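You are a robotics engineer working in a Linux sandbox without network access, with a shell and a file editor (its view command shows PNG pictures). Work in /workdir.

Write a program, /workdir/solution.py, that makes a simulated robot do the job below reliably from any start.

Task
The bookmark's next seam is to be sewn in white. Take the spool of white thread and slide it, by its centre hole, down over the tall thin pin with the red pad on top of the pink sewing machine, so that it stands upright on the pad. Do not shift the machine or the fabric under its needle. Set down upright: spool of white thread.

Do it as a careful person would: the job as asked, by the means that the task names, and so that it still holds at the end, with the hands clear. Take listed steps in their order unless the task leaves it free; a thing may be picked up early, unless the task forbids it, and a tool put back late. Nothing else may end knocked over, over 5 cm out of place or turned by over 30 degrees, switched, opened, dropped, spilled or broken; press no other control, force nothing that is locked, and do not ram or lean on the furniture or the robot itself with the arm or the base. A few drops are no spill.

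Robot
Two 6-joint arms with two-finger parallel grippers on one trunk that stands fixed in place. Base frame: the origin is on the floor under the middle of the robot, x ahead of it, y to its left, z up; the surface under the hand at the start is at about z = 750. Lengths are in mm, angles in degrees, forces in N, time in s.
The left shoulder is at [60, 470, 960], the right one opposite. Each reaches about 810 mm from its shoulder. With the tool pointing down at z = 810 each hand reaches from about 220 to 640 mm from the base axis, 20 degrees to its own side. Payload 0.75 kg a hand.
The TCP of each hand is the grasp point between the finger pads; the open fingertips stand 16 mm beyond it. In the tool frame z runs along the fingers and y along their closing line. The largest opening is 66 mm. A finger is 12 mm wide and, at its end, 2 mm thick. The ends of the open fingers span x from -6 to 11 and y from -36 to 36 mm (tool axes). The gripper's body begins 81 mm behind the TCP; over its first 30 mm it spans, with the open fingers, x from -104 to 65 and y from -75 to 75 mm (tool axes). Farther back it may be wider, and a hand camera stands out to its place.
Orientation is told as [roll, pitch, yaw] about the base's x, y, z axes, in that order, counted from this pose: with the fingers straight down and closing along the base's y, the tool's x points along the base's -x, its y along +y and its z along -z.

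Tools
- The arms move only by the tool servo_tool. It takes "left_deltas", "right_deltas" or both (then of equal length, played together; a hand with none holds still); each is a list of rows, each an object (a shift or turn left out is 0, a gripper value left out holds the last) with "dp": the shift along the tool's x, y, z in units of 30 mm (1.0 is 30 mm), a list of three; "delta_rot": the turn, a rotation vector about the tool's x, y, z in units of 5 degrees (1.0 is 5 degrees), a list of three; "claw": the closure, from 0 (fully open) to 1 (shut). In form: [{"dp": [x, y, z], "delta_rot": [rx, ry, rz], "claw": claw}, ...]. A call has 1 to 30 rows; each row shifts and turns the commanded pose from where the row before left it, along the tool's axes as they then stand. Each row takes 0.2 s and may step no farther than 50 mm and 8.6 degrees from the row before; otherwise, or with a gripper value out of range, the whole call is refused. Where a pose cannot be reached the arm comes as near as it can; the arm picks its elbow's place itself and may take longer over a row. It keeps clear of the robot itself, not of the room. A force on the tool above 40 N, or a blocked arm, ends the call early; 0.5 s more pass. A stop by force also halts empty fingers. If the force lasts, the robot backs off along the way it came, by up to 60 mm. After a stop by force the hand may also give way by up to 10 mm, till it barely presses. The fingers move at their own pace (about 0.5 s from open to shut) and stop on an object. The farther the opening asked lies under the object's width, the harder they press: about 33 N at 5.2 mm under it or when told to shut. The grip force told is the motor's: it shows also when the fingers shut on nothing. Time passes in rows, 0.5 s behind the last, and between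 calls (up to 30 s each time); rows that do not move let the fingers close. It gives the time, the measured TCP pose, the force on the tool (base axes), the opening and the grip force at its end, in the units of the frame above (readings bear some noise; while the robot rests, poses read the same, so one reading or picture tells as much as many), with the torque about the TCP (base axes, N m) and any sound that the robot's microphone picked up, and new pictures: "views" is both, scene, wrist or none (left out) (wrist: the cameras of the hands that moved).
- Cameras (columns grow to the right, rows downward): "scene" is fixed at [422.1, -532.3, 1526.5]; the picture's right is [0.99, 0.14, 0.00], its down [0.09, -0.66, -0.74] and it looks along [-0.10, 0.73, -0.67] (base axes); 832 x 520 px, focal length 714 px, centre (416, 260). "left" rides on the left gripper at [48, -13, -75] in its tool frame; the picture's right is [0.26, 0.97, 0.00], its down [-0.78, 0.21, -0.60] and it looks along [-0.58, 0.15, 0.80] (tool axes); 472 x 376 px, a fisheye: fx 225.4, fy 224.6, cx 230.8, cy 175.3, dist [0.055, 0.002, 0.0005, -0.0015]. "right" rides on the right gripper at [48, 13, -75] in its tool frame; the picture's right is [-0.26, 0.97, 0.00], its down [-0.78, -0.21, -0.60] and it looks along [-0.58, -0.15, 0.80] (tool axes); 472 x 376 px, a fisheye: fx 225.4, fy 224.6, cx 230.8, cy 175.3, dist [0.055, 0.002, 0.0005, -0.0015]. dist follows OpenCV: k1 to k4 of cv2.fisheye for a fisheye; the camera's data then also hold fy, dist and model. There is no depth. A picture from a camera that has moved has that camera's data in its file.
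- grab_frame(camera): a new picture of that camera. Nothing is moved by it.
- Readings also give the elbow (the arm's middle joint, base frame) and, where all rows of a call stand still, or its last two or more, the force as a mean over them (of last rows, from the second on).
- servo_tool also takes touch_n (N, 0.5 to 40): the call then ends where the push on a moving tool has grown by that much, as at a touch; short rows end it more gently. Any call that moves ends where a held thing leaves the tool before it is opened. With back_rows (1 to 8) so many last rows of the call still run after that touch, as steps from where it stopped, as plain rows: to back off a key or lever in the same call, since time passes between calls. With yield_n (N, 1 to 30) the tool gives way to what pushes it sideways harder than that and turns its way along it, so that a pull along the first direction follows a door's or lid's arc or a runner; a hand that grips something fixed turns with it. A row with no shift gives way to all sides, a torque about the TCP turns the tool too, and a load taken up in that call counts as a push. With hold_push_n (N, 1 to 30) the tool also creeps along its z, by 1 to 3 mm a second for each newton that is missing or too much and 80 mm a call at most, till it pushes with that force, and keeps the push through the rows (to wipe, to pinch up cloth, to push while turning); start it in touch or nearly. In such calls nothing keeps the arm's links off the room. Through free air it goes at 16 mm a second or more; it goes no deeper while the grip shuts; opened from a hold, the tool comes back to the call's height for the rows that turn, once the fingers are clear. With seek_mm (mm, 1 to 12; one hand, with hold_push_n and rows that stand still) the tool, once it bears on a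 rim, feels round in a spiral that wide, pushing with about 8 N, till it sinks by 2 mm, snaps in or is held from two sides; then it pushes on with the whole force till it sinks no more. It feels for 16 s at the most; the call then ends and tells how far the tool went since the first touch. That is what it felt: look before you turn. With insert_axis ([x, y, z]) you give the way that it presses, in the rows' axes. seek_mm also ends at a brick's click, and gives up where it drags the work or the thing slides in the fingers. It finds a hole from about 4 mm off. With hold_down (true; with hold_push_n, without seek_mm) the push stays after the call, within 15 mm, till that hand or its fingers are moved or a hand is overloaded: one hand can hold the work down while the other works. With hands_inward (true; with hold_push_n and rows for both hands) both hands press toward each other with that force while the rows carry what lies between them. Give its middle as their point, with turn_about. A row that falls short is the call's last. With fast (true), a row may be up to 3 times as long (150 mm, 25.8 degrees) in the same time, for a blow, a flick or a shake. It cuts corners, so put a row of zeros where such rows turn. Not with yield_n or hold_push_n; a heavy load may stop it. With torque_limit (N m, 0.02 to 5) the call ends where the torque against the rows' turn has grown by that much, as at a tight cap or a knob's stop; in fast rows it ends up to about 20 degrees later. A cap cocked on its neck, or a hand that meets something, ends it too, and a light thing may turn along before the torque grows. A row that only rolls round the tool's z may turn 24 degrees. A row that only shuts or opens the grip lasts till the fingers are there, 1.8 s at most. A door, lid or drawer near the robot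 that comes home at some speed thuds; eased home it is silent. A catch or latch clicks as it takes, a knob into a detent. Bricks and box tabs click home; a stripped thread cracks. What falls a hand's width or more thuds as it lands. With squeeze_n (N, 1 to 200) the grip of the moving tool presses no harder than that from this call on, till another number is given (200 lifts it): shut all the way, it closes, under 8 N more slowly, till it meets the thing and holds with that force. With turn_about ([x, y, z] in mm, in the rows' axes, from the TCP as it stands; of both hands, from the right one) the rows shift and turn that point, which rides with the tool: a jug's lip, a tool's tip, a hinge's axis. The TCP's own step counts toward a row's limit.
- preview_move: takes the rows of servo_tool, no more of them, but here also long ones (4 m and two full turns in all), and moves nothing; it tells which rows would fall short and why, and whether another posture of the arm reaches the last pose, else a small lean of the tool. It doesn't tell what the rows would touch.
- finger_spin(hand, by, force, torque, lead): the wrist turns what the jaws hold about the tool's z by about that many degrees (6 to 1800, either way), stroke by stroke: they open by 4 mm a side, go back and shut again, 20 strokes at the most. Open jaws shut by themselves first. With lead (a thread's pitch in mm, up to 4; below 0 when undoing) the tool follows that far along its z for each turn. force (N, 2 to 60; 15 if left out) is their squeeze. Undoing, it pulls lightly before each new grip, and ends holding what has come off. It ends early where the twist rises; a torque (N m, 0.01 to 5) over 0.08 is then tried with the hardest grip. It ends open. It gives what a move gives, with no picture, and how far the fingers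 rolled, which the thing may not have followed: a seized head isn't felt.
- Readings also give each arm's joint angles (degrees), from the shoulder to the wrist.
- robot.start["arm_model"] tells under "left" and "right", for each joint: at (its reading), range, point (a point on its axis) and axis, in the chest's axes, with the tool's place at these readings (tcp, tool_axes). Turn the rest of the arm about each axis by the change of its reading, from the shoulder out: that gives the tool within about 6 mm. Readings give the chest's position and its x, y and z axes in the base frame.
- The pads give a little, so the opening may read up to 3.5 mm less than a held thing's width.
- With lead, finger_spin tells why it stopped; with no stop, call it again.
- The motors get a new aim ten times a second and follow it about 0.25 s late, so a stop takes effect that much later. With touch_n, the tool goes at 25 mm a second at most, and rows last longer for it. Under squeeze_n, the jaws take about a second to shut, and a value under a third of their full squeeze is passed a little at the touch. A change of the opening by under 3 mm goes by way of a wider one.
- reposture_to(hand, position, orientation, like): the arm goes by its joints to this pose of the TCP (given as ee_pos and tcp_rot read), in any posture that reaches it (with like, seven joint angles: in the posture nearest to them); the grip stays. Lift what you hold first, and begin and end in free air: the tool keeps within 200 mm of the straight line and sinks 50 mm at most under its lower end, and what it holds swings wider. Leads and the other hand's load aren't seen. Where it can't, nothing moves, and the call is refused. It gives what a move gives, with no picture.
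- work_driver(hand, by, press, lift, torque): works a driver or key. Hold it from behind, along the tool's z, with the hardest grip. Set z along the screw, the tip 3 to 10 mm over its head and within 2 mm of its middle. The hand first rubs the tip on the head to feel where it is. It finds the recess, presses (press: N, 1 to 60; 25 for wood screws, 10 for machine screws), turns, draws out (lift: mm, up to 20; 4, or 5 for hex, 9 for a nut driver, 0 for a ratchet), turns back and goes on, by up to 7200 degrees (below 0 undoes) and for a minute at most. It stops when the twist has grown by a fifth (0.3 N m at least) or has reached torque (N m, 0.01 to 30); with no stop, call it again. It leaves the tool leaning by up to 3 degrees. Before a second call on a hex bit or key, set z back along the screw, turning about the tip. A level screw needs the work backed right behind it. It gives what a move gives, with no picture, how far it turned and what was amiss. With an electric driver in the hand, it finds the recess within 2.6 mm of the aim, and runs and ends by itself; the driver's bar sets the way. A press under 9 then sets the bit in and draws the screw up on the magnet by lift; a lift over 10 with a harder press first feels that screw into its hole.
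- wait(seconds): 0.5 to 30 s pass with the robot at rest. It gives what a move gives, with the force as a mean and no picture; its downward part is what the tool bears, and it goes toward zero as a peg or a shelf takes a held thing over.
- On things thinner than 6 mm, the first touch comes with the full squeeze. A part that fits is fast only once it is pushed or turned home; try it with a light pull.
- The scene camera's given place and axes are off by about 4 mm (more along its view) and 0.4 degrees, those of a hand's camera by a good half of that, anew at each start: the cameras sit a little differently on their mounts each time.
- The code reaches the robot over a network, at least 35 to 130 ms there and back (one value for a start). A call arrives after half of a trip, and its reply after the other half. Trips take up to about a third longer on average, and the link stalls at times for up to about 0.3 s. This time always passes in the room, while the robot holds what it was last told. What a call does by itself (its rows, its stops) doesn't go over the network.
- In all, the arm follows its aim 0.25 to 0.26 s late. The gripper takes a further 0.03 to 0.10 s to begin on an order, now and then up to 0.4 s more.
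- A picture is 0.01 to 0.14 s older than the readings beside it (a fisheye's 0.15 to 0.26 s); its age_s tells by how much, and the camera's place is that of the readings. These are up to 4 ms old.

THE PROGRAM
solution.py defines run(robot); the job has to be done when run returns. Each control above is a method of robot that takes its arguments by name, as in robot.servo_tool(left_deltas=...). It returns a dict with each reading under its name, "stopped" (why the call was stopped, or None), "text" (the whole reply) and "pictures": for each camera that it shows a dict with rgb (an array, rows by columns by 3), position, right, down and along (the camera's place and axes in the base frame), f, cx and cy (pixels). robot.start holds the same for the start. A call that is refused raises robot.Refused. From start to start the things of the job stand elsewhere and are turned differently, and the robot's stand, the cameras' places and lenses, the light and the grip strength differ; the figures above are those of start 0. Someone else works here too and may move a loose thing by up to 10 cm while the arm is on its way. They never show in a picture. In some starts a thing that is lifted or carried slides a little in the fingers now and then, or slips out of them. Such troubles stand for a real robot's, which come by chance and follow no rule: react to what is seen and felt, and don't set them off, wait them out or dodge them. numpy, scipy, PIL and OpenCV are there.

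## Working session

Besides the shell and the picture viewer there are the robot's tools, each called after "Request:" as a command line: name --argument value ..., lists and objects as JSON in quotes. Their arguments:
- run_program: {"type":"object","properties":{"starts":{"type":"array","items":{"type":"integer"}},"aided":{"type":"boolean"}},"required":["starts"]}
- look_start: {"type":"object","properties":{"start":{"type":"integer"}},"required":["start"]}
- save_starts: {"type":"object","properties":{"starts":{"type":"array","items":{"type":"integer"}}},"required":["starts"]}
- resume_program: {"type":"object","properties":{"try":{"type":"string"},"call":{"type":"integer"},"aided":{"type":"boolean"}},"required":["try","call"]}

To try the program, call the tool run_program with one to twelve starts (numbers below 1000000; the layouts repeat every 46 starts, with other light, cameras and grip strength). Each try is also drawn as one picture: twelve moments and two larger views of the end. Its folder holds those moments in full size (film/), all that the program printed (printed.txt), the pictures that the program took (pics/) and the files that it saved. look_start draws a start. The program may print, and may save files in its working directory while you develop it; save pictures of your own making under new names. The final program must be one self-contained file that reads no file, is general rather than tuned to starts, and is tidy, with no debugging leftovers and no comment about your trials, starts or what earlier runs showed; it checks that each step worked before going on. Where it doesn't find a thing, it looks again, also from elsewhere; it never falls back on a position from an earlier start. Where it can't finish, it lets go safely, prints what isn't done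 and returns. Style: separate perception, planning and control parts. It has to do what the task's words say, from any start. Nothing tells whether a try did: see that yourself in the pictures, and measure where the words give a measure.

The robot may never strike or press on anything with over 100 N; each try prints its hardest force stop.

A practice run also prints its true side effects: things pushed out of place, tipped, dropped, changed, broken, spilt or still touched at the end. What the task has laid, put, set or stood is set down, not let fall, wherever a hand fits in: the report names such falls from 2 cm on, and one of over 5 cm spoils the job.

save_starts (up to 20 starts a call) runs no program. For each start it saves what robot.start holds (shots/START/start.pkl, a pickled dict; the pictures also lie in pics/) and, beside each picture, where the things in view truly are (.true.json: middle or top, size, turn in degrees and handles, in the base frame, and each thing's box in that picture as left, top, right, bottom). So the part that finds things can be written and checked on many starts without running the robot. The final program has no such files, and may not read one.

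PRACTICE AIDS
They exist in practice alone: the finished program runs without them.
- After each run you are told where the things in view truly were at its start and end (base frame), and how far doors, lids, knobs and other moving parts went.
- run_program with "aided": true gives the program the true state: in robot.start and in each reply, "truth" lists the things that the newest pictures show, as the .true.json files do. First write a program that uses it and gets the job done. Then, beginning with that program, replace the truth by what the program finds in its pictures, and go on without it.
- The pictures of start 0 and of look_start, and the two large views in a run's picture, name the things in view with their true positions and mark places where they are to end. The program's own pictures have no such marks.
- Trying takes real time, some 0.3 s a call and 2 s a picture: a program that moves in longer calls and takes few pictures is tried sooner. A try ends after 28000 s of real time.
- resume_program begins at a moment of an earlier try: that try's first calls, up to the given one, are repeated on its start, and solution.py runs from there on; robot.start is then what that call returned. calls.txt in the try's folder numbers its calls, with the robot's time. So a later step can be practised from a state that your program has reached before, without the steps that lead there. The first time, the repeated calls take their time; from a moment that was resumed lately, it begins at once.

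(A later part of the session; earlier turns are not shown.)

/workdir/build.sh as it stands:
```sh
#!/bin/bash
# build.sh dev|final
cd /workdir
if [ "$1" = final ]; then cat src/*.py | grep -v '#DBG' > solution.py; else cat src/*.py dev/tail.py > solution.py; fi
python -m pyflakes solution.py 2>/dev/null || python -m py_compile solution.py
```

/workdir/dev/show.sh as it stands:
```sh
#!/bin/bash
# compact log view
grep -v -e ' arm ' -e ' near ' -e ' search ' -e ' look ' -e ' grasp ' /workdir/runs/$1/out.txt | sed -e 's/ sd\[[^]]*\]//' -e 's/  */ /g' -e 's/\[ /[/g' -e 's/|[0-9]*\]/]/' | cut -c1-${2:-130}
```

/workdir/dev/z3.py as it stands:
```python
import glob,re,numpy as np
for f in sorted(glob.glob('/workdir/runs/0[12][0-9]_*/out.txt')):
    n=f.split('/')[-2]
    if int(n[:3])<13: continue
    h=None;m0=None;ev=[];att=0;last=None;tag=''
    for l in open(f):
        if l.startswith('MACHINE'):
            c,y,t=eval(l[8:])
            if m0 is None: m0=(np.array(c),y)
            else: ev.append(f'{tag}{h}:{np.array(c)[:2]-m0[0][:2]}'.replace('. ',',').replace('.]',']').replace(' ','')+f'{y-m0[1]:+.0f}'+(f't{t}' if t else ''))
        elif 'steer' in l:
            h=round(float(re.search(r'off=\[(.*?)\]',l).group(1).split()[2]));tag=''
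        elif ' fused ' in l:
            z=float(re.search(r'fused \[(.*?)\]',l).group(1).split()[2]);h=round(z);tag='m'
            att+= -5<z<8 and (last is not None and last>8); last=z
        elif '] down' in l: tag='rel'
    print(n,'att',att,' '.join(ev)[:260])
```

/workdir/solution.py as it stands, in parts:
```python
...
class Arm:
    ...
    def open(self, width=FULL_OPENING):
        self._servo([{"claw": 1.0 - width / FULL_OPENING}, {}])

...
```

Request:
run_program --starts '[1015,1017,75,39,42,498]' --aided true

```text
start 1015: the program ran to its end; ended at 112 s after 124 calls; force stops 0; side effects: none; picture: runs/025_start1015/film.png
truly, at the start (base frame, mm): spool of white thread middle [438.0, -116.0, 771.0], turned 120.0 degrees; spool pin top [572.0, 60.0, 969.0], turned -90.0 degrees; thread tension knob middle [516.0, 100.0, 924.0], turned to 135.0 degrees (shut 0.0, open 270.0); spindle cap middle [517.0, 51.0, 925.0], turned -90.0 degrees; top thread bobbin middle [525.0, 51.0, 924.0], turned -90.0 degrees; sewing light button middle [535.0, 8.0, 930.0], slid to -0.0 (shut 0.0, open 2.0); bobbin winder spindle middle [572.0, 18.0, 974.0], turned to -0.0 degrees (shut 0.0, open 360.0); speed switch middle [528.0, -1.0, 905.0], slid to 0.0 (shut 0.0, open 10.0); handwheel middle [566.0, -43.0, 908.0], turned to -0.0 degrees (shut 0.0, open 360.0); start and stop button middle [521.0, 0.0, 854.0], slid to -0.0 (shut 0.0, open 2.0); sewing machine middle [564.0, 79.0, 879.0], turned -90.0 degrees; bobbin cover middle [535.0, 130.0, 802.0], slid to 0.0 (shut 0.0, open 34.0); lint brush middle [491.0, -116.0, 754.0], turned -82.0 degrees; presser foot middle [575.0, 129.0, 820.0], slid to 0.5 (shut 0.0, open 7.0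); presser foot lever middle [608.0, 127.0, 859.0], turned to -0.0 degrees (shut 0.0, open 75.0); dotted fabric piece middle [561.0, 164.0, 802.0], its own corners [[517.0, 205.0, 795.0], [517.0, 123.0, 804.0], [605.0, 123.0, 804.0], [605.0, 204.0, 790.0]], 96% lying open
truly, at the end (base frame, mm): spool of white thread middle [572.0, 60.0, 990.0], turned 137.0 degrees; spool pin top [572.0, 60.0, 969.0], turned -90.0 degrees; thread take-up lever middle [538.0, 117.0, 941.0], turned to 0.3 degrees (shut 0.0, open 60.0); thread tension knob middle [516.0, 100.0, 924.0], turned to 135.0 degrees (shut 0.0, open 270.0); spindle cap middle [517.0, 51.0, 925.0], turned -90.0 degrees; top thread bobbin middle [525.0, 51.0, 924.0], turned -90.0 degrees; dotted fabric piece middle [561.0, 164.0, 802.0], its own corners [[517.0, 205.0, 794.0], [517.0, 123.0, 804.0], [605.0, 123.0, 804.0], [604.0, 204.0, 790.0]], 98% lying open
truly, parts that move: thread tension knob turns from 0 (shut) to 270 (open) degrees: 135 at the start, 135 to 135 on the way, 135 at the end; sewing light button slides from 0 (shut) to 2 (open) mm: -0 at the start, -0 to -0 on the way, -0 at the end; bobbin winder spindle turns from 0 (shut) to 360 (open) degrees: -0 at the start, -0 to -0 on the way, -0 at the end; speed switch slides from 0 (shut) to 10 (open) mm: 0 at the start, 0 to 0 on the way, 0 at the end; handwheel turns from 0 (shut) to 360 (open) degrees: -0 at the start, -0 to -0 on the way, -0 at the end; start and stop button slides from 0 (shut) to 2 (open) mm: -0 at the start, -0 to -0 on the way, -0 at the end; bobbin cover slides from 0 (shut) to 34 (open) mm: 0 at the start, 0 to 0 on the way, 0 at the end; presser foot slides from 0 (shut) to 7 (open) mm: 0.5 at the start, 0.5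 to 0.6 on the way, 0.5 at the end
Done: the spool of white thread stands on the pad, over the pin.

start 1017: the program ran to its end; ended at 140 s after 152 calls; force stops 0; side effects: none; picture: runs/025_start1017/film.png
truly, at the start (base frame, mm): spool of white thread middle [392.0, -92.0, 771.0], turned 54.0 degrees; spool pin top [522.0, 10.0, 969.0], turned -90.0 degrees; thread tension knob middle [466.0, 50.0, 924.0], turned to 135.0 degrees (shut 0.0, open 270.0); spindle cap middle [467.0, 1.0, 925.0], turned -90.0 degrees; top thread bobbin middle [475.0, 1.0, 924.0], turned -90.0 degrees; bobbin winder spindle middle [522.0, -32.0, 974.0], turned to -0.0 degrees (shut 0.0, open 360.0); handwheel middle [516.0, -93.0, 908.0], turned to -0.0 degrees (shut 0.0, open 360.0); bobbin cover middle [484.0, 80.0, 802.0], slid to 0.0 (shut 0.0, open 34.0); lint brush middle [441.0, -166.0, 754.0], turned -82.0 degrees; sewing machine middle [514.0, 29.0, 879.0], turned -90.0 degrees; presser foot lever middle [558.0, 77.0, 859.0], turned to -0.0 degrees (shut 0.0, open 75.0); presser foot middle [525.0, 79.0, 820.0], slid to 0.5 (shut 0.0, open 7.0); dotted fabric piece middle [511.0, 114.0, 802.0], its own corners [[467.0, 155.0, 795.0], [467.0, 73.0, 804.0], [555.0, 73.0, 804.0], [554.0, 154.0, 790.0]], 96% lying open; floral fabric piece middle [512.0, 115.0, 800.0], its own corners [[468.0, 154.0, 788.0], [468.0, 74.0, 803.0], [556.0, 74.0, 803.0], [556.0, 155.0, 789.0]], 98% lying open
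truly, at the end (base frame, mm): spool of white thread middle [523.0, 10.0, 990.0], turned 62.0 degrees; spool pin top [522.0, 10.0, 969.0], turned -90.0 degrees; thread take-up lever middle [488.0, 67.0, 941.0], turned to 0.3 degrees (shut 0.0, open 60.0); handwheel middle [516.0, -93.0, 908.0], turned to -0.0 degrees (shut 0.0, open 360.0); thread tension knob middle [466.0, 50.0, 924.0], turned to 135.0 degrees (shut 0.0, open 270.0); sewing light button middle [485.0, -42.0, 930.0], slid to -0.0 (shut 0.0, open 2.0); speed switch middle [478.0, -51.0, 905.0], slid to 0.0 (shut 0.0, open 10.0); bobbin winder spindle middle [522.0, -32.0, 974.0], turned to -0.0 degrees (shut 0.0, open 360.0); checked cotton middle [545.0, -475.0, 764.0], its own corners [[462.0, -372.0, 768.0], [459.0, -566.0, 763.0], [616.0, -573.0, 763.0], [619.0, -379.0, 764.0]], 100% lying open; wool pressing mat middle [540.0, -470.0, 756.0], turned -90.0 degrees; lint brush middle [441.0, -166.0, 754.0], turned -82.0 degrees; pin dish middle [580.0, 380.0, 756.0], turned -90.0 degrees; start and stop button middle [471.0, -50.0, 854.0], slid to -0.0 (shut 0.0, open 2.0); spindle cap middle [467.0, 1.0, 925.0], turned -90.0 degrees; top thread bobbin middle [475.0, 1.0, 924.0], turned -90.0 degrees
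truly, parts that move: thread tension knob turns from 0 (shut) to 270 (open) degrees: 135 at the start, 135 to 135 on the way, 135 at the end; bobbin winder spindle turns from 0 (shut) to 360 (open) degrees: -0 at the start, -0 to -0 on the way, -0 at the end; handwheel turns from 0 (shut) to 360 (open) degrees: -0 at the start, -0 to -0 on the way, -0 at the end; bobbin cover slides from 0 (shut) to 34 (open) mm: 0 at the start, 0 to 0 on the way, 0 at the end; presser foot lever turns from 0 (shut) to 75 (open) degrees: -0 at the start, -0 to -0 on the way, -0 at the end; presser foot slides from 0 (shut) to 7 (open) mm: 0.5 at the start, 0.5 to 0.5 on the way, 0.5 at the end; speed switch slides from 0 (shut) to 10 (open) mm: 0 at the start, 0 to 0 on the way, 0 at the end; sewing light button slides from 0 (shut) to 2 (open) mm: -0 at the start, -0 to -0 on the way, -0 at the end
Trying again: the left arm fell short
Done: the spool of white thread stands on the pad, over the pin.

start 75: the program ran to its end; ended at 109 s after 118 calls; force stops 0; side effects: none; picture: runs/025_start75/film.png
truly, at the start (base frame, mm): spool of white thread middle [273.0, -32.0, 771.0], turned -174.0 degrees; spool pin top [472.0, 10.0, 969.0], turned -90.0 degrees; sewing light button middle [435.0, -42.0, 930.0], slid to -0.0 (shut 0.0, open 2.0); bobbin winder spindle middle [472.0, -32.0, 974.0], turned to -0.0 degrees (shut 0.0, open 360.0); spindle cap middle [417.0, 1.0, 925.0], turned -90.0 degrees; top thread bobbin middle [425.0, 1.0, 924.0], turned -90.0 degrees; thread tension knob middle [416.0, 50.0, 924.0], turned to 135.0 degrees (shut 0.0, open 270.0); handwheel middle [466.0, -93.0, 908.0], turned to -0.0 degrees (shut 0.0, open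 360.0); start and stop button middle [421.0, -50.0, 854.0], slid to -0.0 (shut 0.0, open 2.0); sewing machine middle [464.0, 29.0, 879.0], turned -90.0 degrees; presser foot lever middle [508.0, 77.0, 859.0], turned to -0.0 degrees (shut 0.0, open 75.0); lint brush middle [391.0, -166.0, 754.0], turned -82.0 degrees; bobbin cover middle [435.0, 80.0, 802.0], slid to 0.0 (shut 0.0, open 34.0); presser foot middle [475.0, 79.0, 820.0], slid to 0.5 (shut 0.0, open 7.0); dotted fabric piece middle [461.0, 114.0, 802.0], its own corners [[417.0, 155.0, 795.0], [417.0, 73.0, 804.0], [505.0, 73.0, 804.0], [505.0, 154.0, 790.0]], 96% lying open; floral fabric piece middle [462.0, 115.0, 800.0], its own corners [[418.0, 154.0, 788.0], [418.0, 74.0, 803.0], [506.0, 74.0, 803.0], [506.0, 154.0, 789.0]], 98% lying open
truly, at the end (base frame, mm): spool of white thread middle [471.0, 10.0, 990.0], turned 124.0 degrees; spool pin top [472.0, 10.0, 969.0], turned -90.0 degrees; thread take-up lever middle [438.0, 67.0, 941.0], turned to 0.3 degrees (shut 0.0, open 60.0); handwheel middle [466.0, -93.0, 908.0], turned to 0.0 degrees (shut 0.0, open 360.0); thread tension knob middle [416.0, 50.0, 924.0], turned to 135.0 degrees (shut 0.0, open 270.0); sewing light button middle [435.0, -42.0, 930.0], slid to -0.0 (shut 0.0, open 2.0); bobbin winder spindle middle [472.0, -32.0, 974.0], turned to 0.0 degrees (shut 0.0, open 360.0); speed switch middle [428.0, -51.0, 905.0], slid to 0.0 (shut 0.0, open 10.0); checked cotton middle [495.0, -475.0, 764.0], its own corners [[412.0, -372.0, 768.0], [409.0, -566.0, 763.0], [566.0, -573.0, 763.0], [569.0, -379.0, 764.0]], 100% lying open; wool pressing mat middle [490.0, -470.0, 756.0], turned -90.0 degrees; pin dish middle [530.0, 380.0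, 756.0], turned -90.0 degrees; lint brush middle [391.0, -166.0, 754.0], turned -82.0 degrees; needle bar middle [470.0, 79.0, 854.0], slid to 0.2 (shut 0.0, open 15.0); start and stop button middle [421.0, -50.0, 854.0], slid to -0.0 (shut 0.0, open 2.0); empty bobbin middle [529.0, 490.0, 760.0], turned -90.0 degrees; yellow-headed pin middle [458.0, 119.0, 805.0], turned -89.0 degrees
truly, parts that move: sewing light button slides from 0 (shut) to 2 (open) mm: -0 at the start, -0 to -0 on the way, -0 at the end; bobbin winder spindle turns from 0 (shut) to 360 (open) degrees: -0 at the start, -0 to -0 on the way, 0 at the end; thread tension knob turns from 0 (shut) to 270 (open) degrees: 135 at the start, 135 to 135 on the way, 135 at the end; handwheel turns from 0 (shut) to 360 (open) degrees: -0 at the start, -0 to -0 on the way, 0 at the end; start and stop button slides from 0 (shut) to 2 (open) mm: -0 at the start, -0 to -0 on the way, -0 at the end; presser foot lever turns from 0 (shut) to 75 (open) degrees: -0 at the start, -0 to -0 on the way, -0 at the end; bobbin cover slides from 0 (shut) to 34 (open) mm: 0 at the start, 0 to 0 on the way, 0 at the end; presser foot slides from 0 (shut) to 7 (open) mm: 0.5 at the start, 0.5 to 0.6 on the way, 0.5 at the end
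Done: the spool of white thread stands on the pad, over the pin.

start 39: the program ran to its end; ended at 109 s after 126 calls; force stops 0; side effects: none; picture: runs/025_start39/film.png
truly, at the start (base frame, mm): spool of white thread middle [379.0, -168.0, 771.0], turned -37.0 degrees; spool pin top [572.0, 10.0, 969.0], turned -90.0 degrees; thread tension knob middle [516.0, 50.0, 924.0], turned to 135.0 degrees (shut 0.0, open 270.0); spindle cap middle [517.0, 1.0, 925.0], turned -90.0 degrees; top thread bobbin middle [525.0, 1.0, 924.0], turned -90.0 degrees; sewing light button middle [535.0, -42.0, 930.0], slid to -0.0 (shut 0.0, open 2.0); bobbin winder spindle middle [572.0, -32.0, 974.0], turned to -0.0 degrees (shut 0.0, open 360.0); handwheel middle [566.0, -93.0, 908.0], turned to -0.0 degrees (shut 0.0, open 360.0); start and stop button middle [521.0, -50.0, 854.0], slid to -0.0 (shut 0.0, open 2.0); lint brush middle [491.0, -166.0, 754.0], turned -82.0 degrees; sewing machine middle [564.0, 29.0, 879.0], turned -90.0 degrees; bobbin cover middle [535.0, 80.0, 802.0], slid to 0.0 (shut 0.0, open 34.0); presser foot middle [575.0, 79.0, 820.0], slid to 0.5 (shut 0.0, open 7.0); presser foot lever middle [608.0, 77.0, 859.0], turned to -0.0 degrees (shut 0.0, open 75.0); dotted fabric piece middle [561.0, 114.0, 802.0], its own corners [[517.0, 155.0, 795.0], [517.0, 73.0, 804.0], [605.0, 73.0, 804.0], [605.0, 154.0, 790.0]], 96% lying open; floral fabric piece middle [562.0, 115.0, 800.0], its own corners [[518.0, 154.0, 788.0], [518.0, 74.0, 803.0], [606.0, 74.0, 803.0], [606.0, 154.0, 789.0]], 98% lying open
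truly, at the end (base frame, mm): spool of white thread middle [573.0, 11.0, 990.0], turned -15.0 degrees; spool pin top [572.0, 10.0, 969.0], turned -90.0 degrees; thread take-up lever middle [538.0, 67.0, 942.0], turned to 0.1 degrees (shut 0.0, open 60.0); handwheel middle [566.0, -93.0, 908.0], turned to 0.0 degrees (shut 0.0, open 360.0); thread tension knob middle [516.0, 50.0, 924.0], turned to 135.0 degrees (shut 0.0, open 270.0); sewing light button middle [535.0, -42.0, 930.0], slid to -0.0 (shut 0.0, open 2.0); speed switch middle [528.0, -51.0, 905.0], slid to 0.0 (shut 0.0, open 10.0); bobbin winder spindle middle [572.0, -32.0, 974.0], turned to 0.0 degrees (shut 0.0, open 360.0)
truly, parts that move: thread tension knob turns from 0 (shut) to 270 (open) degrees: 135 at the start, 135 to 135 on the way, 135 at the end; sewing light button slides from 0 (shut) to 2 (open) mm: -0 at the start, -0 to -0 on the way, -0 at the end; bobbin winder spindle turns from 0 (shut) to 360 (open) degrees: -0 at the start, -0 to -0 on the way, 0 at the end; handwheel turns from 0 (shut) to 360 (open) degrees: -0 at the start, -0 to -0 on the way, 0 at the end; start and stop button slides from 0 (shut) to 2 (open) mm: -0 at the start, -0 to -0 on the way, -0 at the end; bobbin cover slides from 0 (shut) to 34 (open) mm: 0 at the start, 0 to 0 on the way, 0 at the end; presser foot slides from 0 (shut) to 7 (open) mm: 0.5 at the start, 0.5 to 0.5 on the way, 0.5 at the end; presser foot lever turns from 0 (shut) to 75 (open) degrees: -0 at the start, -0 to -0 on the way, -0 at the end
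Done: the spool of white thread stands on the pad, over the pin.

start 42: the program ran to its end; ended at 122 s after 132 calls; force stops 0; side effects: none; picture: runs/025_start42/film.png
truly, at the start (base frame, mm): spool of white thread middle [276.0, -158.0, 771.0], turned 18.0 degrees; spool pin top [482.0, -327.0, 969.0], turned -135.0 degrees; bobbin winder spindle middle [453.0, -356.0, 974.0], turned to -0.0 degrees (shut 0.0, open 360.0); handwheel middle [405.0, -395.0, 908.0], turned to -0.0 degrees (shut 0.0, open 360.0); spindle cap middle [437.0, -294.0, 925.0], turned -135.0 degrees; top thread bobbin middle [442.0, -300.0, 924.0], turned -135.0 degrees; thread tension knob middle [471.0, -259.0, 924.0], turned to 135.0 degrees (shut 0.0, open 270.0); start and stop button middle [404.0, -333.0, 854.0], slid to -0.0 (shut 0.0, open 2.0); sewing machine middle [490.0, -308.0, 879.0], turned -135.0 degrees; lint brush middle [300.0, -394.0, 754.0], turned -127.0 degrees; needle bar middle [529.0, -277.0, 854.0], slid to 0.1 (shut 0.0, open 15.0); presser foot lever middle [556.0, -305.0, 859.0], turned to -0.0 degrees (shut 0.0, open 75.0); presser foot middle [533.0, -280.0, 820.0], slid to 0.5 (shut 0.0, open 7.0); bobbin cover middle [505.0, -251.0, 802.0], slid to 0.0 (shut 0.0, open 34.0)
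truly, at the end (base frame, mm): spool of white thread middle [483.0, -326.0, 990.0], turned -52.0 degrees; spool pin top [483.0, -327.0, 969.0], turned -135.0 degrees; bobbin winder spindle middle [453.0, -357.0, 974.0], turned to 0.0 degrees (shut 0.0, open 360.0); sewing light button middle [419.0, -337.0, 930.0], slid to -0.0 (shut 0.0, open 2.0); handwheel middle [406.0, -395.0, 908.0], turned to 0.0 degrees (shut 0.0, open 360.0); speed switch middle [409.0, -339.0, 905.0], slid to 0.0 (shut 0.0, open 10.0); spindle cap middle [437.0, -294.0, 925.0], turned -135.0 degrees; top thread bobbin middle [443.0, -300.0, 924.0], turned -135.0 degrees; thread tension knob middle [471.0, -259.0, 924.0], turned to 135.0 degrees (shut 0.0, open 270.0); start and stop button middle [404.0, -334.0, 854.0], slid to -0.0 (shut 0.0, open 2.0); sewing machine middle [490.0, -308.0, 879.0], turned -135.0 degrees; needle bar middle [530.0, -277.0, 854.0], slid to 0.2 (shut 0.0, open 15.0); presser foot lever middle [556.0, -304.0, 859.0], turned to -0.0 degrees (shut 0.0, open 75.0); lint brush middle [300.0, -394.0, 754.0], turned -127.0 degrees; presser foot middle [533.0, -280.0, 820.0], slid to 0.5 (shut 0.0, open 7.0); bobbin cover middle [505.0, -251.0, 802.0], slid to 0.0 (shut 0.0, open 34.0)
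truly, parts that move: bobbin winder spindle turns from 0 (shut) to 360 (open) degrees: -0 at the start, -0 to -0 on the way, 0 at the end; handwheel turns from 0 (shut) to 360 (open) degrees: -0 at the start, -0 to -0 on the way, 0 at the end; thread tension knob turns from 0 (shut) to 270 (open) degrees: 135 at the start, 135 to 135 on the way, 135 at the end; start and stop button slides from 0 (shut) to 2 (open) mm: -0 at the start, -0 to -0 on the way, -0 at the end; needle bar slides from 0 (shut) to 15 (open) mm: 0.1 at the start, -0.1 to 0.6 on the way, 0.2 at the end; presser foot lever turns from 0 (shut) to 75 (open) degrees: -0 at the start, -0 to -0 on the way, -0 at the end; presser foot slides from 0 (shut) to 7 (open) mm: 0.5 at the start, 0.5 to 0.5 on the way, 0.5 at the end; bobbin cover slides from 0 (shut) to 34 (open) mm: 0 at the start, 0 to 0 on the way, 0 at the end
Done: the spool of white thread stands on the pad, over the pin.

start 498: the program ran to its end; ended at 139 s after 148 calls; force stops 0; side effects: none; picture: runs/025_start498/film.png
truly, at the start (base frame, mm): spool of white thread middle [235.0, -106.0, 771.0], turned -48.0 degrees; spool pin top [472.0, 110.0, 969.0], turned -90.0 degrees; spindle cap middle [417.0, 101.0, 925.0], turned -90.0 degrees; thread tension knob middle [416.0, 150.0, 924.0], turned to 135.0 degrees (shut 0.0, open 270.0); top thread bobbin middle [425.0, 101.0, 924.0], turned -90.0 degrees; sewing light button middle [435.0, 58.0, 930.0], slid to -0.0 (shut 0.0, open 2.0); bobbin winder spindle middle [472.0, 68.0, 974.0], turned to -0.0 degrees (shut 0.0, open 360.0); handwheel middle [466.0, 7.0, 908.0], turned to -0.0 degrees (shut 0.0, open 360.0); start and stop button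 middle [421.0, 50.0, 854.0], slid to -0.0 (shut 0.0, open 2.0); sewing machine middle [464.0, 129.0, 879.0], turned -90.0 degrees; bobbin cover middle [435.0, 180.0, 802.0], slid to 0.0 (shut 0.0, open 34.0); presser foot middle [475.0, 179.0, 820.0], slid to 0.5 (shut 0.0, open 7.0); dotted fabric piece middle [461.0, 214.0, 802.0], its own corners [[417.0, 255.0, 795.0], [417.0, 173.0, 804.0], [505.0, 173.0, 804.0], [505.0, 254.0, 790.0]], 96% lying open; lint brush middle [391.0, -66.0, 754.0], turned -82.0 degrees
truly, at the end (base frame, mm): spool of white thread middle [472.0, 109.0, 990.0], turned 5.0 degrees; spool pin top [473.0, 110.0, 969.0], turned -90.0 degrees; thread take-up lever middle [439.0, 168.0, 942.0], turned to 0.2 degrees (shut 0.0, open 60.0); thread tension knob middle [417.0, 150.0, 924.0], turned to 135.0 degrees (shut 0.0, open 270.0); spindle cap middle [417.0, 101.0, 925.0], turned -90.0 degrees; top thread bobbin middle [426.0, 101.0, 924.0], turned -90.0 degrees; needle bar middle [471.0, 179.0, 854.0], slid to 0.1 (shut 0.0, open 15.0); bobbin winder spindle middle [472.0, 68.0, 974.0], turned to 0.0 degrees (shut 0.0, open 360.0); sewing light button middle [435.0, 58.0, 930.0], slid to -0.0 (shut 0.0, open 2.0); dotted fabric piece middle [461.0, 215.0, 802.0], its own corners [[418.0, 256.0, 795.0], [417.0, 173.0, 804.0], [505.0, 173.0, 804.0], [505.0, 253.0, 789.0]], 96% lying open; floral fabric piece middle [463.0, 215.0, 800.0], its own corners [[419.0, 254.0, 788.0], [419.0, 174.0, 803.0], [507.0, 174.0, 803.0], [507.0, 254.0, 788.0]], 99% lying open; presser foot middle [476.0, 179.0, 820.0], slid to 0.5 (shut 0.0, open 7.0); bobbin cover middle [435.0, 180.0, 802.0], slid to 0.0 (shut 0.0, open 34.0); checked cotton middle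 [495.0, -375.0, 764.0], its own corners [[412.0, -272.0, 768.0], [409.0, -466.0, 763.0], [566.0, -473.0, 763.0], [569.0, -279.0, 764.0]], 100% lying open; speed switch middle [429.0, 49.0, 905.0], slid to 0.0 (shut 0.0, open 10.0); wool pressing mat middle [490.0, -370.0, 756.0], turned -90.0 degrees
truly, parts that move: thread tension knob turns from 0 (shut) to 270 (open) degrees: 135 at the start, 135 to 135 on the way, 135 at the end; sewing light button slides from 0 (shut) to 2 (open) mm: -0 at the start, -0 to -0 on the way, -0 at the end; bobbin winder spindle turns from 0 (shut) to 360 (open) degrees: -0 at the start, -0 to -0 on the way, 0 at the end; handwheel turns from 0 (shut) to 360 (open) degrees: -0 at the start, -0 to -0 on the way, 0 at the end; start and stop button slides from 0 (shut) to 2 (open) mm: -0 at the start, -0 to -0 on the way, -0 at the end; bobbin cover slides from 0 (shut) to 34 (open) mm: 0 at the start, 0 to 0 on the way, 0 at the end; presser foot slides from 0 (shut) to 7 (open) mm: 0.5 at the start, 0.5 to 0.5 on the way, 0.5 at the end; needle bar slides from 0 (shut) to 15 (open) mm: 0.1 at the start, 0.1 to 0.3 on the way, 0.1 at the end
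Trying again: the spool is no longer where it was
Done: the spool of white thread stands on the pad, over the pin.
```

```bash
cd /workdir/dev && timeout 100 python z3.py | tail -6; ./show.sh 025_start42 | grep -v -e ' held' -e '  hand' -e '  scene' -e '  watch' -e 'lean error' | tail -75; grep -n -B3 -A3 SETBACK ../runs/025_start1017/out.txt | cut -c1-220
```

```text
025_start1015 att 1 
025_start1017 att 1 
025_start39 att 1 
025_start42 att 1 -38:[1,1]+0 -39:[1,0]+0 -39:[1,1]+0 -39:[0,0]+0
025_start498 att 1 m-19:[1,0]+0 -19:[0,0]+0 -29:[1,0]+0 -41:[1,-1]+0 -41:[1,0]+0
025_start75 att 1 -28:[0,-1]+0 -30:[0,0]+0
[40] fused [-6.17 -6.91 19.21] lean[-8.5 -0.63] TRUE ([472.0, -335.0, 1048.0], 9)
[45] hand [-4.02 -0.83 18.38] lean[-7.03 -2.46] pin.q=0.57 spool.q=0.62
[45] scene [-10.1 -12.7 10.85] lean[-7.55 -1.6 ] pin.q=0.64 spool.q=0.64
[45] watch [-2.55 2.33 19.75] lean[-8.08 -3.84] pin.q=0.50 spool.q=0.41
[45] fused [-0.67 -0.37 18.02] lean[-7.9 -2.4] TRUE ([477.0, -329.0, 1047.0], 9)
[46] steer off=[0.77 0.13 18.84] load=0.00
[47] steer off=[-0.17 1.66 14.89] load=-0.79
[48] steer off=[-0.31 0.12 11.43] load=-0.58
[49] steer off=[0.28 0.14 8.61] load=-1.36
[50] steer off=[0.81 0.1 6.99] load=-0.14
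[53] hand [-1.59 -0.07 6.98] lean[-4.97 -1.5 ] pin.q=0.66 spool.q=0.58
[53] scene [-10.91 -14.73 -1.79] lean[-5.11 -1.09] pin.q=0.64 spool.q=0.66
[53] watch [-0.46 1.08 8.03] lean[-6.98 -2.86] pin.q=0.53 spool.q=0.40
[53] fused [0.45 0.01 6.87] lean[-5.85 -2. ] TRUE ([479.0, -328.0, 1036.0], 7)
[54] steer off=[-0.49 -0.3 4.53] load=0.52
[55] steer off=[-0.17 -0.33 3.32] load=0.20
[56] steer off=[0.2 -0.06 1.3 ] load=-2.13
[57] steer off=[0.37 1.17 0.3 ] load=-1.46
[58] steer off=[1.09 0.05 0.6 ] load=-1.46
[59] steer off=[0.29 -0.19 -1.12] load=-2.46
[60] steer off=[0.44 -0.08 -1.53] load=-1.79
[61] steer off=[0.69 0.14 -2.43] load=-1.12
[63] push push=[-0.08 -0.1 ] was=[0.6 0.1] now=[0.35 -0.2 ]
[64] steer off=[0.47 0.06 -4.24] load=-2.46
[66] push push=[-0.05 -0.08] was=[0.33 0.01] now=[0.17 -0.23]
[67] steer off=[0.07 0.78 -5.86] load=-2.79
[69] push push=[-0.27 0.16] was=[-0.12 0.71] now=[-0.66 0.74]
[70] steer off=[-0.22 0.33 -6.96] load=-2.12
[72] push push=[-0.06 -0.11] was=[-0.44 0.24] now=[-0.62 -0.08]
[75] hand [-1.07 0.86 -7.32] lean[-2.8 -0.84] pin.q=0.68 spool.q=0.56
[75] scene [-6.87 -9.27 -12.92] lean[-2.99 -0.32] pin.q=0.66 spool.q=0.68
[75] watch [-0.13 1.16 -5.17] lean[-3.68 -1.52] pin.q=0.48 spool.q=0.44
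[75] fused [0.62 0.7 -6.88] lean[-3.31 -0.95] TRUE ([480.0, -327.0, 1022.0], 5)
[77] steer off=[-0.22 0.33 -10. ] load=-2.92
[79] push push=[-0.08 -0.11] was=[-0.47 0.26] now=[-0.71 -0.06]
[80] steer off=[-0.15 -0.11 -11.8 ] load=-2.72
[82] push push=[-0.12 -0.03] was=[-0.42 -0.19] now=[-0.77 -0.29]
[83] steer off=[-0.56 -0.4 -14.23] load=-2.52
[85] push push=[-0.15 -0.06] was=[-0.84 -0.47] now=[-0.77 -0.38]
[86] steer off=[-0.47 0.27 -17.54] load=-3.31
[88] push push=[-0.05 0.01] was=[-0.76 0.19] now=[-0.73 0.17]
[89] steer off=[0.8 0.17 -18.13] load=-2.11
[91] push push=[-0.09 -0.05] was=[0.49 0.08] now=[0.22 -0.08]
[94] hand [0.56 0.85 -18.62] lean[-1.07 -0.78] pin.q=0.71 spool.q=0.56
[94] scene [-5.21 -6.57 -23.05] lean[0.79 -0.74] pin.q=0.67 spool.q=0.65
[94] watch [1.47 -0.57 -17.8 ] lean[0.16 -1.44] pin.q=0.41 spool.q=0.44
[94] fused [0.66 0.83 -18.35] lean[0.31 -1.05] TRUE ([482.0, -327.0, 1011.0], 2)
[95] steer off=[0.36 -0.22 -21.26] load=-2.92
[97] push push=[-0.04 -0.04] was=[0.46 -0.37] now=[0.34 -0.5 ]
[98] steer off=[0.13 -0.36 -23.88] load=-2.72
[100] push push=[-0.11 -0.1 ] was=[0.29 -0.47] now=[-0.03 -0.77]
[101] steer off=[0.23 -0.6 -25.79] load=-1.53
[103] push push=[-0.02 -0.04] was=[0.44 -0.7 ] now=[0.29 -0.66]
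[104] steer off=[-0.12 -0.45 -29.6 ] load=-3.34
[106] push push=[-0.11 -0.14] was=[0.25 -0.51] now=[-0.07 -0.84]
[107] steer off=[-0.87 -0.42 -31.38] load=-2.14
[109] push push=[-0.29 -0.32] was=[-0.33 -0.59] now=[-0.71 -0.89]
[110] steer off=[-1.15 -0.99 -34.19] load=-1.95
[111] steer off=[-0.98 -1.05 -34.9 ] load=-1.29
[112] steer off=[-1. -0.36 -37.51] load=-2.09
MACHINE ([491.0, -307.0, 879.0], -135.0, 0)
[113] steer off=[-0.34 -0.27 -38.91] load=-2.43
MACHINE ([491.0, -308.0, 879.0], -135.0, 0)
[114] steer off=[-0.22 -0.42 -39.42] load=-1.77
MACHINE ([491.0, -307.0, 880.0], -135.0, 0)
[115] steer off=[0.32 -0.31 -39.31] load=-0.12
MACHINE ([490.0, -308.0, 879.0], -135.0, 0)
[116] steer off=[-0.46 -0.96 -40.52] load=0.54
[117] steer off=[-0.26 -0.83 -40.72] load=2.20
[118] steer off=[0.03 -0.57 -41.83] load=1.86
[119] steer off=[0.18 -0.41 -42.42] load=1.52
[120] steer off=[-0.06 0.08 -43.32] load=3.17
[121] down [-1.35 -0.45 -40.03] lean[2.45 0.59] load=3.17
[126] on pad [483.58 -319.29 970.72] lean[-1.16 -1.04] spool.q=0.48 miss=1.18 red=0.04
real 394s cpu 20s
26-[29|32] arm left p[394.9 -78.2 806.7] q[ -61.4   46.5   82.1 -105.5   -9.5   97.8] err[ 0.2   3.19 -0.37 -1.31  0.22  1.26] F[7.8, -12.1, -13.9] w23.8 
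27-[30|32] held [398.94 -76.54 784.98] lean[-1.57 -0.85] sd[0.22 0.17 0.13 0.77 0.57] spool.q=0.45 grip=[15.65  4.14 15.12] lean=49.22 TRUE ([395.0, -92.0, 808.0], 1)
28-[33|36] arm left p[412.7 -95.2 890.3] q[ -58.3   40.3   81.  -102.7   -0.9   96. ] err[ -13.69   24.83   -2.11 -101.65  -32.5    96.58] F[4.0, -9.6, -12.4] w23.8 
29:[33|36] SETBACK the left arm fell short
30-[34|37] arm left p[413.1 -95.  890.7] q[ -58.2   40.2   81.  -102.2   -0.9   95.7] err[ 0.1 -0.1  0.   0.5  0.  -0.3] F[3.3, -10.5, -11.9] w23.8 
31-[36|41] arm left p[414.5 -91.8 976.5] q[ -59.9   32.4   79.2 -134.5  -10.1  124.7] err[ 0.61 -0.1   1.09 -2.14  0.94  2.49] F[1.9, 0.2, -7.4] w23.8 
32-[37|42] arm left p[ 417.4  -93.8 1039.3] q[ -60.4   30.4   67.9 -158.3  -25.7  149. ] err[-0.01  2.87  0.96  1.07  0.1  -1.15] F[0.1, -0.6, -8.3] w23.8 
```

```bash
cd /workdir && ./build.sh final && awk 'length>120{print FILENAME": "FNR": "length}' solution.py; python - <<'E'
import ast,re,collections
src=open('/workdir/solution.py').read();t=ast.parse(src)
names=set()
for n in ast.walk(t):
    if isinstance(n,(ast.FunctionDef,ast.ClassDef)): names.add(n.name)
    if isinstance(n,ast.Name) and isinstance(n.ctx,ast.Store): names.add(n.id)
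    if isinstance(n,ast.Attribute) and isinstance(n.ctx,ast.Store): names.add(n.attr)
    if isinstance(n,ast.alias): names.add(n.asname or n.name)
    if isinstance(n,ast.arg): names.add(n.arg)
c=collections.Counter(re.findall(r'\w+',src))
print([n for n in names if c[n]<2])
print([l for l in src.splitlines() if re.search(r'note\(|DBG|truth|open\(',l)])
E
wc -l solution.py; cp solution.py old/final_b.py; cp -r src old/src_026; md5sum solution.py
```

```text
['WRIST_ROLL', 'FOREARM_ROLL']
['    def open(self, width=FULL_OPENING):', '        arm.open(46.0)', '        arm.open(grasp.opening)']
1791 solution.py
e9e59a2387efcc8e8c5806d77df99ad6  solution.py
```

Request:
run_program --starts '[1024,1025,1026,1027,1028,1029,1030,1031,1032,1033,1034,1035]'

```text
start 1024: the program ran to its end; ended at 137 s after 150 calls; force stops 0; side effects: none; picture: runs/026_start1024/film.png
truly, at the start (base frame, mm): spool of white thread middle [300.0, -171.0, 771.0], turned -73.0 degrees; spool pin top [522.0, 10.0, 969.0], turned -90.0 degrees; thread tension knob middle [466.0, 50.0, 924.0], turned to 135.0 degrees (shut 0.0, open 270.0); spindle cap middle [467.0, 1.0, 925.0], turned -90.0 degrees; top thread bobbin middle [475.0, 1.0, 924.0], turned -90.0 degrees; sewing light button middle [485.0, -42.0, 930.0], slid to -0.0 (shut 0.0, open 2.0); bobbin winder spindle middle [522.0, -32.0, 974.0], turned to -0.0 degrees (shut 0.0, open 360.0); handwheel middle [516.0, -93.0, 908.0], turned to -0.0 degrees (shut 0.0, open 360.0); start and stop button middle [471.0, -50.0, 854.0], slid to -0.0 (shut 0.0, open 2.0); sewing machine middle [514.0, 29.0, 879.0], turned -90.0 degrees; bobbin cover middle [485.0, 80.0, 802.0], slid to 0.0 (shut 0.0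, open 34.0); presser foot lever middle [558.0, 77.0, 859.0], turned to -0.0 degrees (shut 0.0, open 75.0); presser foot middle [525.0, 79.0, 820.0], slid to 0.5 (shut 0.0, open 7.0); lint brush middle [441.0, -166.0, 754.0], turned -82.0 degrees; dotted fabric piece middle [511.0, 114.0, 802.0], its own corners [[467.0, 155.0, 795.0], [467.0, 73.0, 804.0], [555.0, 73.0, 804.0], [555.0, 154.0, 790.0]], 96% lying open; floral fabric piece middle [512.0, 115.0, 800.0], its own corners [[468.0, 154.0, 788.0], [468.0, 74.0, 803.0], [556.0, 74.0, 803.0], [556.0, 154.0, 789.0]], 98% lying open
truly, at the end (base frame, mm): spool of white thread middle [522.0, 10.0, 990.0], turned -4.0 degrees; spool pin top [522.0, 10.0, 969.0], turned -90.0 degrees; thread take-up lever middle [488.0, 67.0, 942.0], turned to 0.2 degrees (shut 0.0, open 60.0); handwheel middle [516.0, -93.0, 908.0], turned to 0.0 degrees (shut 0.0, open 360.0); thread tension knob middle [466.0, 50.0, 924.0], turned to 135.0 degrees (shut 0.0, open 270.0); sewing light button middle [484.0, -42.0, 930.0], slid to -0.0 (shut 0.0, open 2.0); speed switch middle [478.0, -51.0, 905.0], slid to 0.0 (shut 0.0, open 10.0); bobbin winder spindle middle [522.0, -32.0, 974.0], turned to 0.0 degrees (shut 0.0, open 360.0); checked cotton middle [545.0, -475.0, 764.0], its own corners [[462.0, -372.0, 768.0], [459.0, -566.0, 763.0], [616.0, -573.0, 763.0], [619.0, -379.0, 764.0]], 100% lying open; lint brush middle [441.0, -166.0, 754.0], turned -82.0 degrees; wool pressing mat middle [540.0, -470.0, 756.0], turned -90.0 degrees; spindle cap middle [467.0, 1.0, 925.0], turned -90.0 degrees; top thread bobbin middle [475.0, 1.0, 924.0], turned -90.0 degrees; start and stop button middle [471.0, -50.0, 854.0], slid to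 -0.0 (shut 0.0, open 2.0); pin dish middle [580.0, 380.0, 756.0], turned -90.0 degrees
truly, parts that move: thread tension knob turns from 0 (shut) to 270 (open) degrees: 135 at the start, 135 to 135 on the way, 135 at the end; sewing light button slides from 0 (shut) to 2 (open) mm: -0 at the start, -0 to -0 on the way, -0 at the end; bobbin winder spindle turns from 0 (shut) to 360 (open) degrees: -0 at the start, -0 to -0 on the way, 0 at the end; handwheel turns from 0 (shut) to 360 (open) degrees: -0 at the start, -0 to -0 on the way, 0 at the end; start and stop button slides from 0 (shut) to 2 (open) mm: -0 at the start, -0 to -0 on the way, -0 at the end; bobbin cover slides from 0 (shut) to 34 (open) mm: 0 at the start, 0 to 0 on the way, 0 at the end; presser foot lever turns from 0 (shut) to 75 (open) degrees: -0 at the start, -0 to -0 on the way, -0 at the end; presser foot slides from 0 (shut) to 7 (open) mm: 0.5 at the start, 0.5 to 0.6 on the way, 0.5 at the end
Trying again: the spool is no longer where it was
Done: the spool of white thread stands on the pad, over the pin.

start 1025: the program ran to its end; ended at 110 s after 137 calls; force stops 0; side effects: none; picture: runs/026_start1025/film.png
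truly, at the start (base frame, mm): spool of white thread middle [383.0, -39.0, 771.0], turned 172.0 degrees; spool pin top [522.0, 110.0, 969.0], turned -90.0 degrees; thread tension knob middle [466.0, 150.0, 924.0], turned to 135.0 degrees (shut 0.0, open 270.0); spindle cap middle [467.0, 101.0, 925.0], turned -90.0 degrees; top thread bobbin middle [475.0, 101.0, 924.0], turned -90.0 degrees; bobbin winder spindle middle [522.0, 68.0, 974.0], turned to -0.0 degrees (shut 0.0, open 360.0); handwheel middle [516.0, 7.0, 908.0], turned to -0.0 degrees (shut 0.0, open 360.0); needle bar middle [520.0, 179.0, 854.0], slid to 0.1 (shut 0.0, open 15.0); sewing machine middle [514.0, 129.0, 879.0], turned -90.0 degrees; presser foot lever middle [558.0, 177.0, 859.0], turned to -0.0 degrees (shut 0.0, open 75.0); bobbin cover middle [485.0, 180.0, 802.0], slid to 0.0 (shut 0.0, open 34.0); lint brush middle [441.0, -66.0, 754.0], turned -82.0 degrees; presser foot middle [525.0, 179.0, 820.0], slid to 0.5 (shut 0.0, open 7.0); lower bobbin middle [498.0, 184.0, 794.0], turned -90.0 degrees; dotted fabric piece middle [511.0, 214.0, 802.0], its own corners [[467.0, 255.0, 795.0], [467.0, 173.0, 804.0], [555.0, 173.0, 804.0], [555.0, 254.0, 790.0]], 96% lying open; floral fabric piece middle [512.0, 215.0, 800.0], its own corners [[468.0, 254.0, 788.0], [468.0, 174.0, 803.0], [556.0, 174.0, 803.0], [556.0, 254.0, 789.0]], 98% lying open
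truly, at the end (base frame, mm): spool of white thread middle [522.0, 110.0, 990.0], turned -174.0 degrees; spool pin top [523.0, 110.0, 969.0], turned -91.0 degrees; thread take-up lever middle [489.0, 167.0, 941.0], turned to 0.3 degrees (shut 0.0, open 60.0); thread tension knob middle [467.0, 150.0, 924.0], turned to 135.0 degrees (shut 0.0, open 270.0); spindle cap middle [467.0, 101.0, 925.0], turned -91.0 degrees; top thread bobbin middle [476.0, 101.0, 924.0], turned -91.0 degrees; needle bar middle [521.0, 178.0, 854.0], slid to 0.2 (shut 0.0, open 15.0); bobbin winder spindle middle [522.0, 68.0, 974.0], turned to 0.0 degrees (shut 0.0, open 360.0); sewing light button middle [485.0, 58.0, 930.0], slid to -0.0 (shut 0.0, open 2.0); presser foot lever middle [560.0, 177.0, 859.0], turned to -0.0 degrees (shut 0.0, open 75.0); yellow-headed pin middle [509.0, 220.0, 805.0], turned -90.0 degrees; dotted fabric piece middle [512.0, 214.0, 802.0], its own corners [[468.0, 256.0, 794.0], [468.0, 173.0, 804.0], [556.0, 173.0, 804.0], [556.0, 254.0, 789.0]], 99% lying open; floral fabric piece middle [513.0, 215.0, 800.0], its own corners [[469.0, 254.0, 788.0], [469.0, 174.0, 803.0], [557.0, 174.0, 803.0], [557.0, 254.0, 788.0]], 98% lying open; bobbin cover middle [486.0, 180.0, 802.0], slid to 0.0 (shut 0.0, open 34.0); presser foot middle [527.0, 178.0, 820.0], slid to 0.5 (shut 0.0, open 7.0); lower bobbin middle [499.0, 184.0, 794.0], turned -91.0 degrees
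truly, parts that move: thread tension knob turns from 0 (shut) to 270 (open) degrees: 135 at the start, 135 to 135 on the way, 135 at the end; bobbin winder spindle turns from 0 (shut) to 360 (open) degrees: -0 at the start, -0 to -0 on the way, 0 at the end; handwheel turns from 0 (shut) to 360 (open) degrees: -0 at the start, -0 to -0 on the way, 0 at the end; needle bar slides from 0 (shut) to 15 (open) mm: 0.1 at the start, -0.1 to 0.6 on the way, 0.2 at the end; presser foot lever turns from 0 (shut) to 75 (open) degrees: -0 at the start, -0 to -0 on the way, -0 at the end; bobbin cover slides from 0 (shut) to 34 (open) mm: 0 at the start, 0 to 0 on the way, 0 at the end; presser foot slides from 0 (shut) to 7 (open) mm: 0.5 at the start, 0.5 to 0.5 on the way, 0.5 at the end; speed switch slides from 0 (shut) to 10 (open) mm: 0 at the start, 0 to 0 on the way, 0 at the end
Done: the spool of white thread stands on the pad, over the pin.

start 1026: the program ran to its end; ended at 127 s after 149 calls; force stops 0; side effects: none; picture: runs/026_start1026/film.png
truly, at the start (base frame, mm): spool of white thread middle [399.0, -30.0, 771.0], turned 175.0 degrees; spool pin top [572.0, 10.0, 969.0], turned -90.0 degrees; thread tension knob middle [516.0, 50.0, 924.0], turned to 135.0 degrees (shut 0.0, open 270.0); spindle cap middle [517.0, 1.0, 925.0], turned -90.0 degrees; sewing light button middle [535.0, -42.0, 930.0], slid to -0.0 (shut 0.0, open 2.0); top thread bobbin middle [525.0, 1.0, 924.0], turned -90.0 degrees; bobbin winder spindle middle [572.0, -32.0, 974.0], turned to -0.0 degrees (shut 0.0, open 360.0); handwheel middle [566.0, -93.0, 908.0], turned to -0.0 degrees (shut 0.0, open 360.0); start and stop button middle [521.0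, -50.0, 854.0], slid to -0.0 (shut 0.0, open 2.0); bobbin cover middle [535.0, 80.0, 802.0], slid to 0.0 (shut 0.0, open 34.0); sewing machine middle [564.0, 29.0, 879.0], turned -90.0 degrees; lint brush middle [491.0, -166.0, 754.0], turned -82.0 degrees; presser foot middle [575.0, 79.0, 820.0], slid to 0.5 (shut 0.0, open 7.0); dotted fabric piece middle [561.0, 114.0, 802.0], its own corners [[517.0, 155.0, 795.0], [517.0, 73.0, 804.0], [605.0, 73.0, 804.0], [605.0, 154.0, 790.0]], 96% lying open
truly, at the end (base frame, mm): spool of white thread middle [573.0, 11.0, 990.0], turned -176.0 degrees; spool pin top [573.0, 11.0, 969.0], turned -89.0 degrees; thread take-up lever middle [539.0, 68.0, 942.0], turned to 0.1 degrees (shut 0.0, open 60.0); thread tension knob middle [517.0, 50.0, 924.0], turned to 135.0 degrees (shut 0.0, open 270.0); handwheel middle [568.0, -93.0, 908.0], turned to 0.0 degrees (shut 0.0, open 360.0); sewing light button middle [536.0, -42.0, 930.0], slid to -0.0 (shut 0.0, open 2.0); speed switch middle [530.0, -51.0, 905.0], slid to 0.0 (shut 0.0, open 10.0); bobbin winder spindle middle [573.0, -31.0, 974.0], turned to 0.0 degrees (shut 0.0, open 360.0)
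truly, parts that move: thread tension knob turns from 0 (shut) to 270 (open) degrees: 135 at the start, 135 to 135 on the way, 135 at the end; sewing light button slides from 0 (shut) to 2 (open) mm: -0 at the start, -0 to -0 on the way, -0 at the end; bobbin winder spindle turns from 0 (shut) to 360 (open) degrees: -0 at the start, -0 to -0 on the way, 0 at the end; handwheel turns from 0 (shut) to 360 (open) degrees: -0 at the start, -0 to -0 on the way, 0 at the end; start and stop button slides from 0 (shut) to 2 (open) mm: -0 at the start, -0 to -0 on the way, -0 at the end; bobbin cover slides from 0 (shut) to 34 (open) mm: 0 at the start, 0 to 0 on the way, 0 at the end; presser foot slides from 0 (shut) to 7 (open) mm: 0.5 at the start, 0.5 to 0.6 on the way, 0.5 at the end; needle bar slides from 0 (shut) to 15 (open) mm: 0.1 at the start, -0 to 0.6 on the way, -0 at the end
Trying again: the spool is no longer where it was
Done: the spool of white thread stands on the pad, over the pin.

start 1027: the program ran to its end; ended at 127 s after 139 calls; force stops 0; side effects: none; picture: runs/026_start1027/film.png
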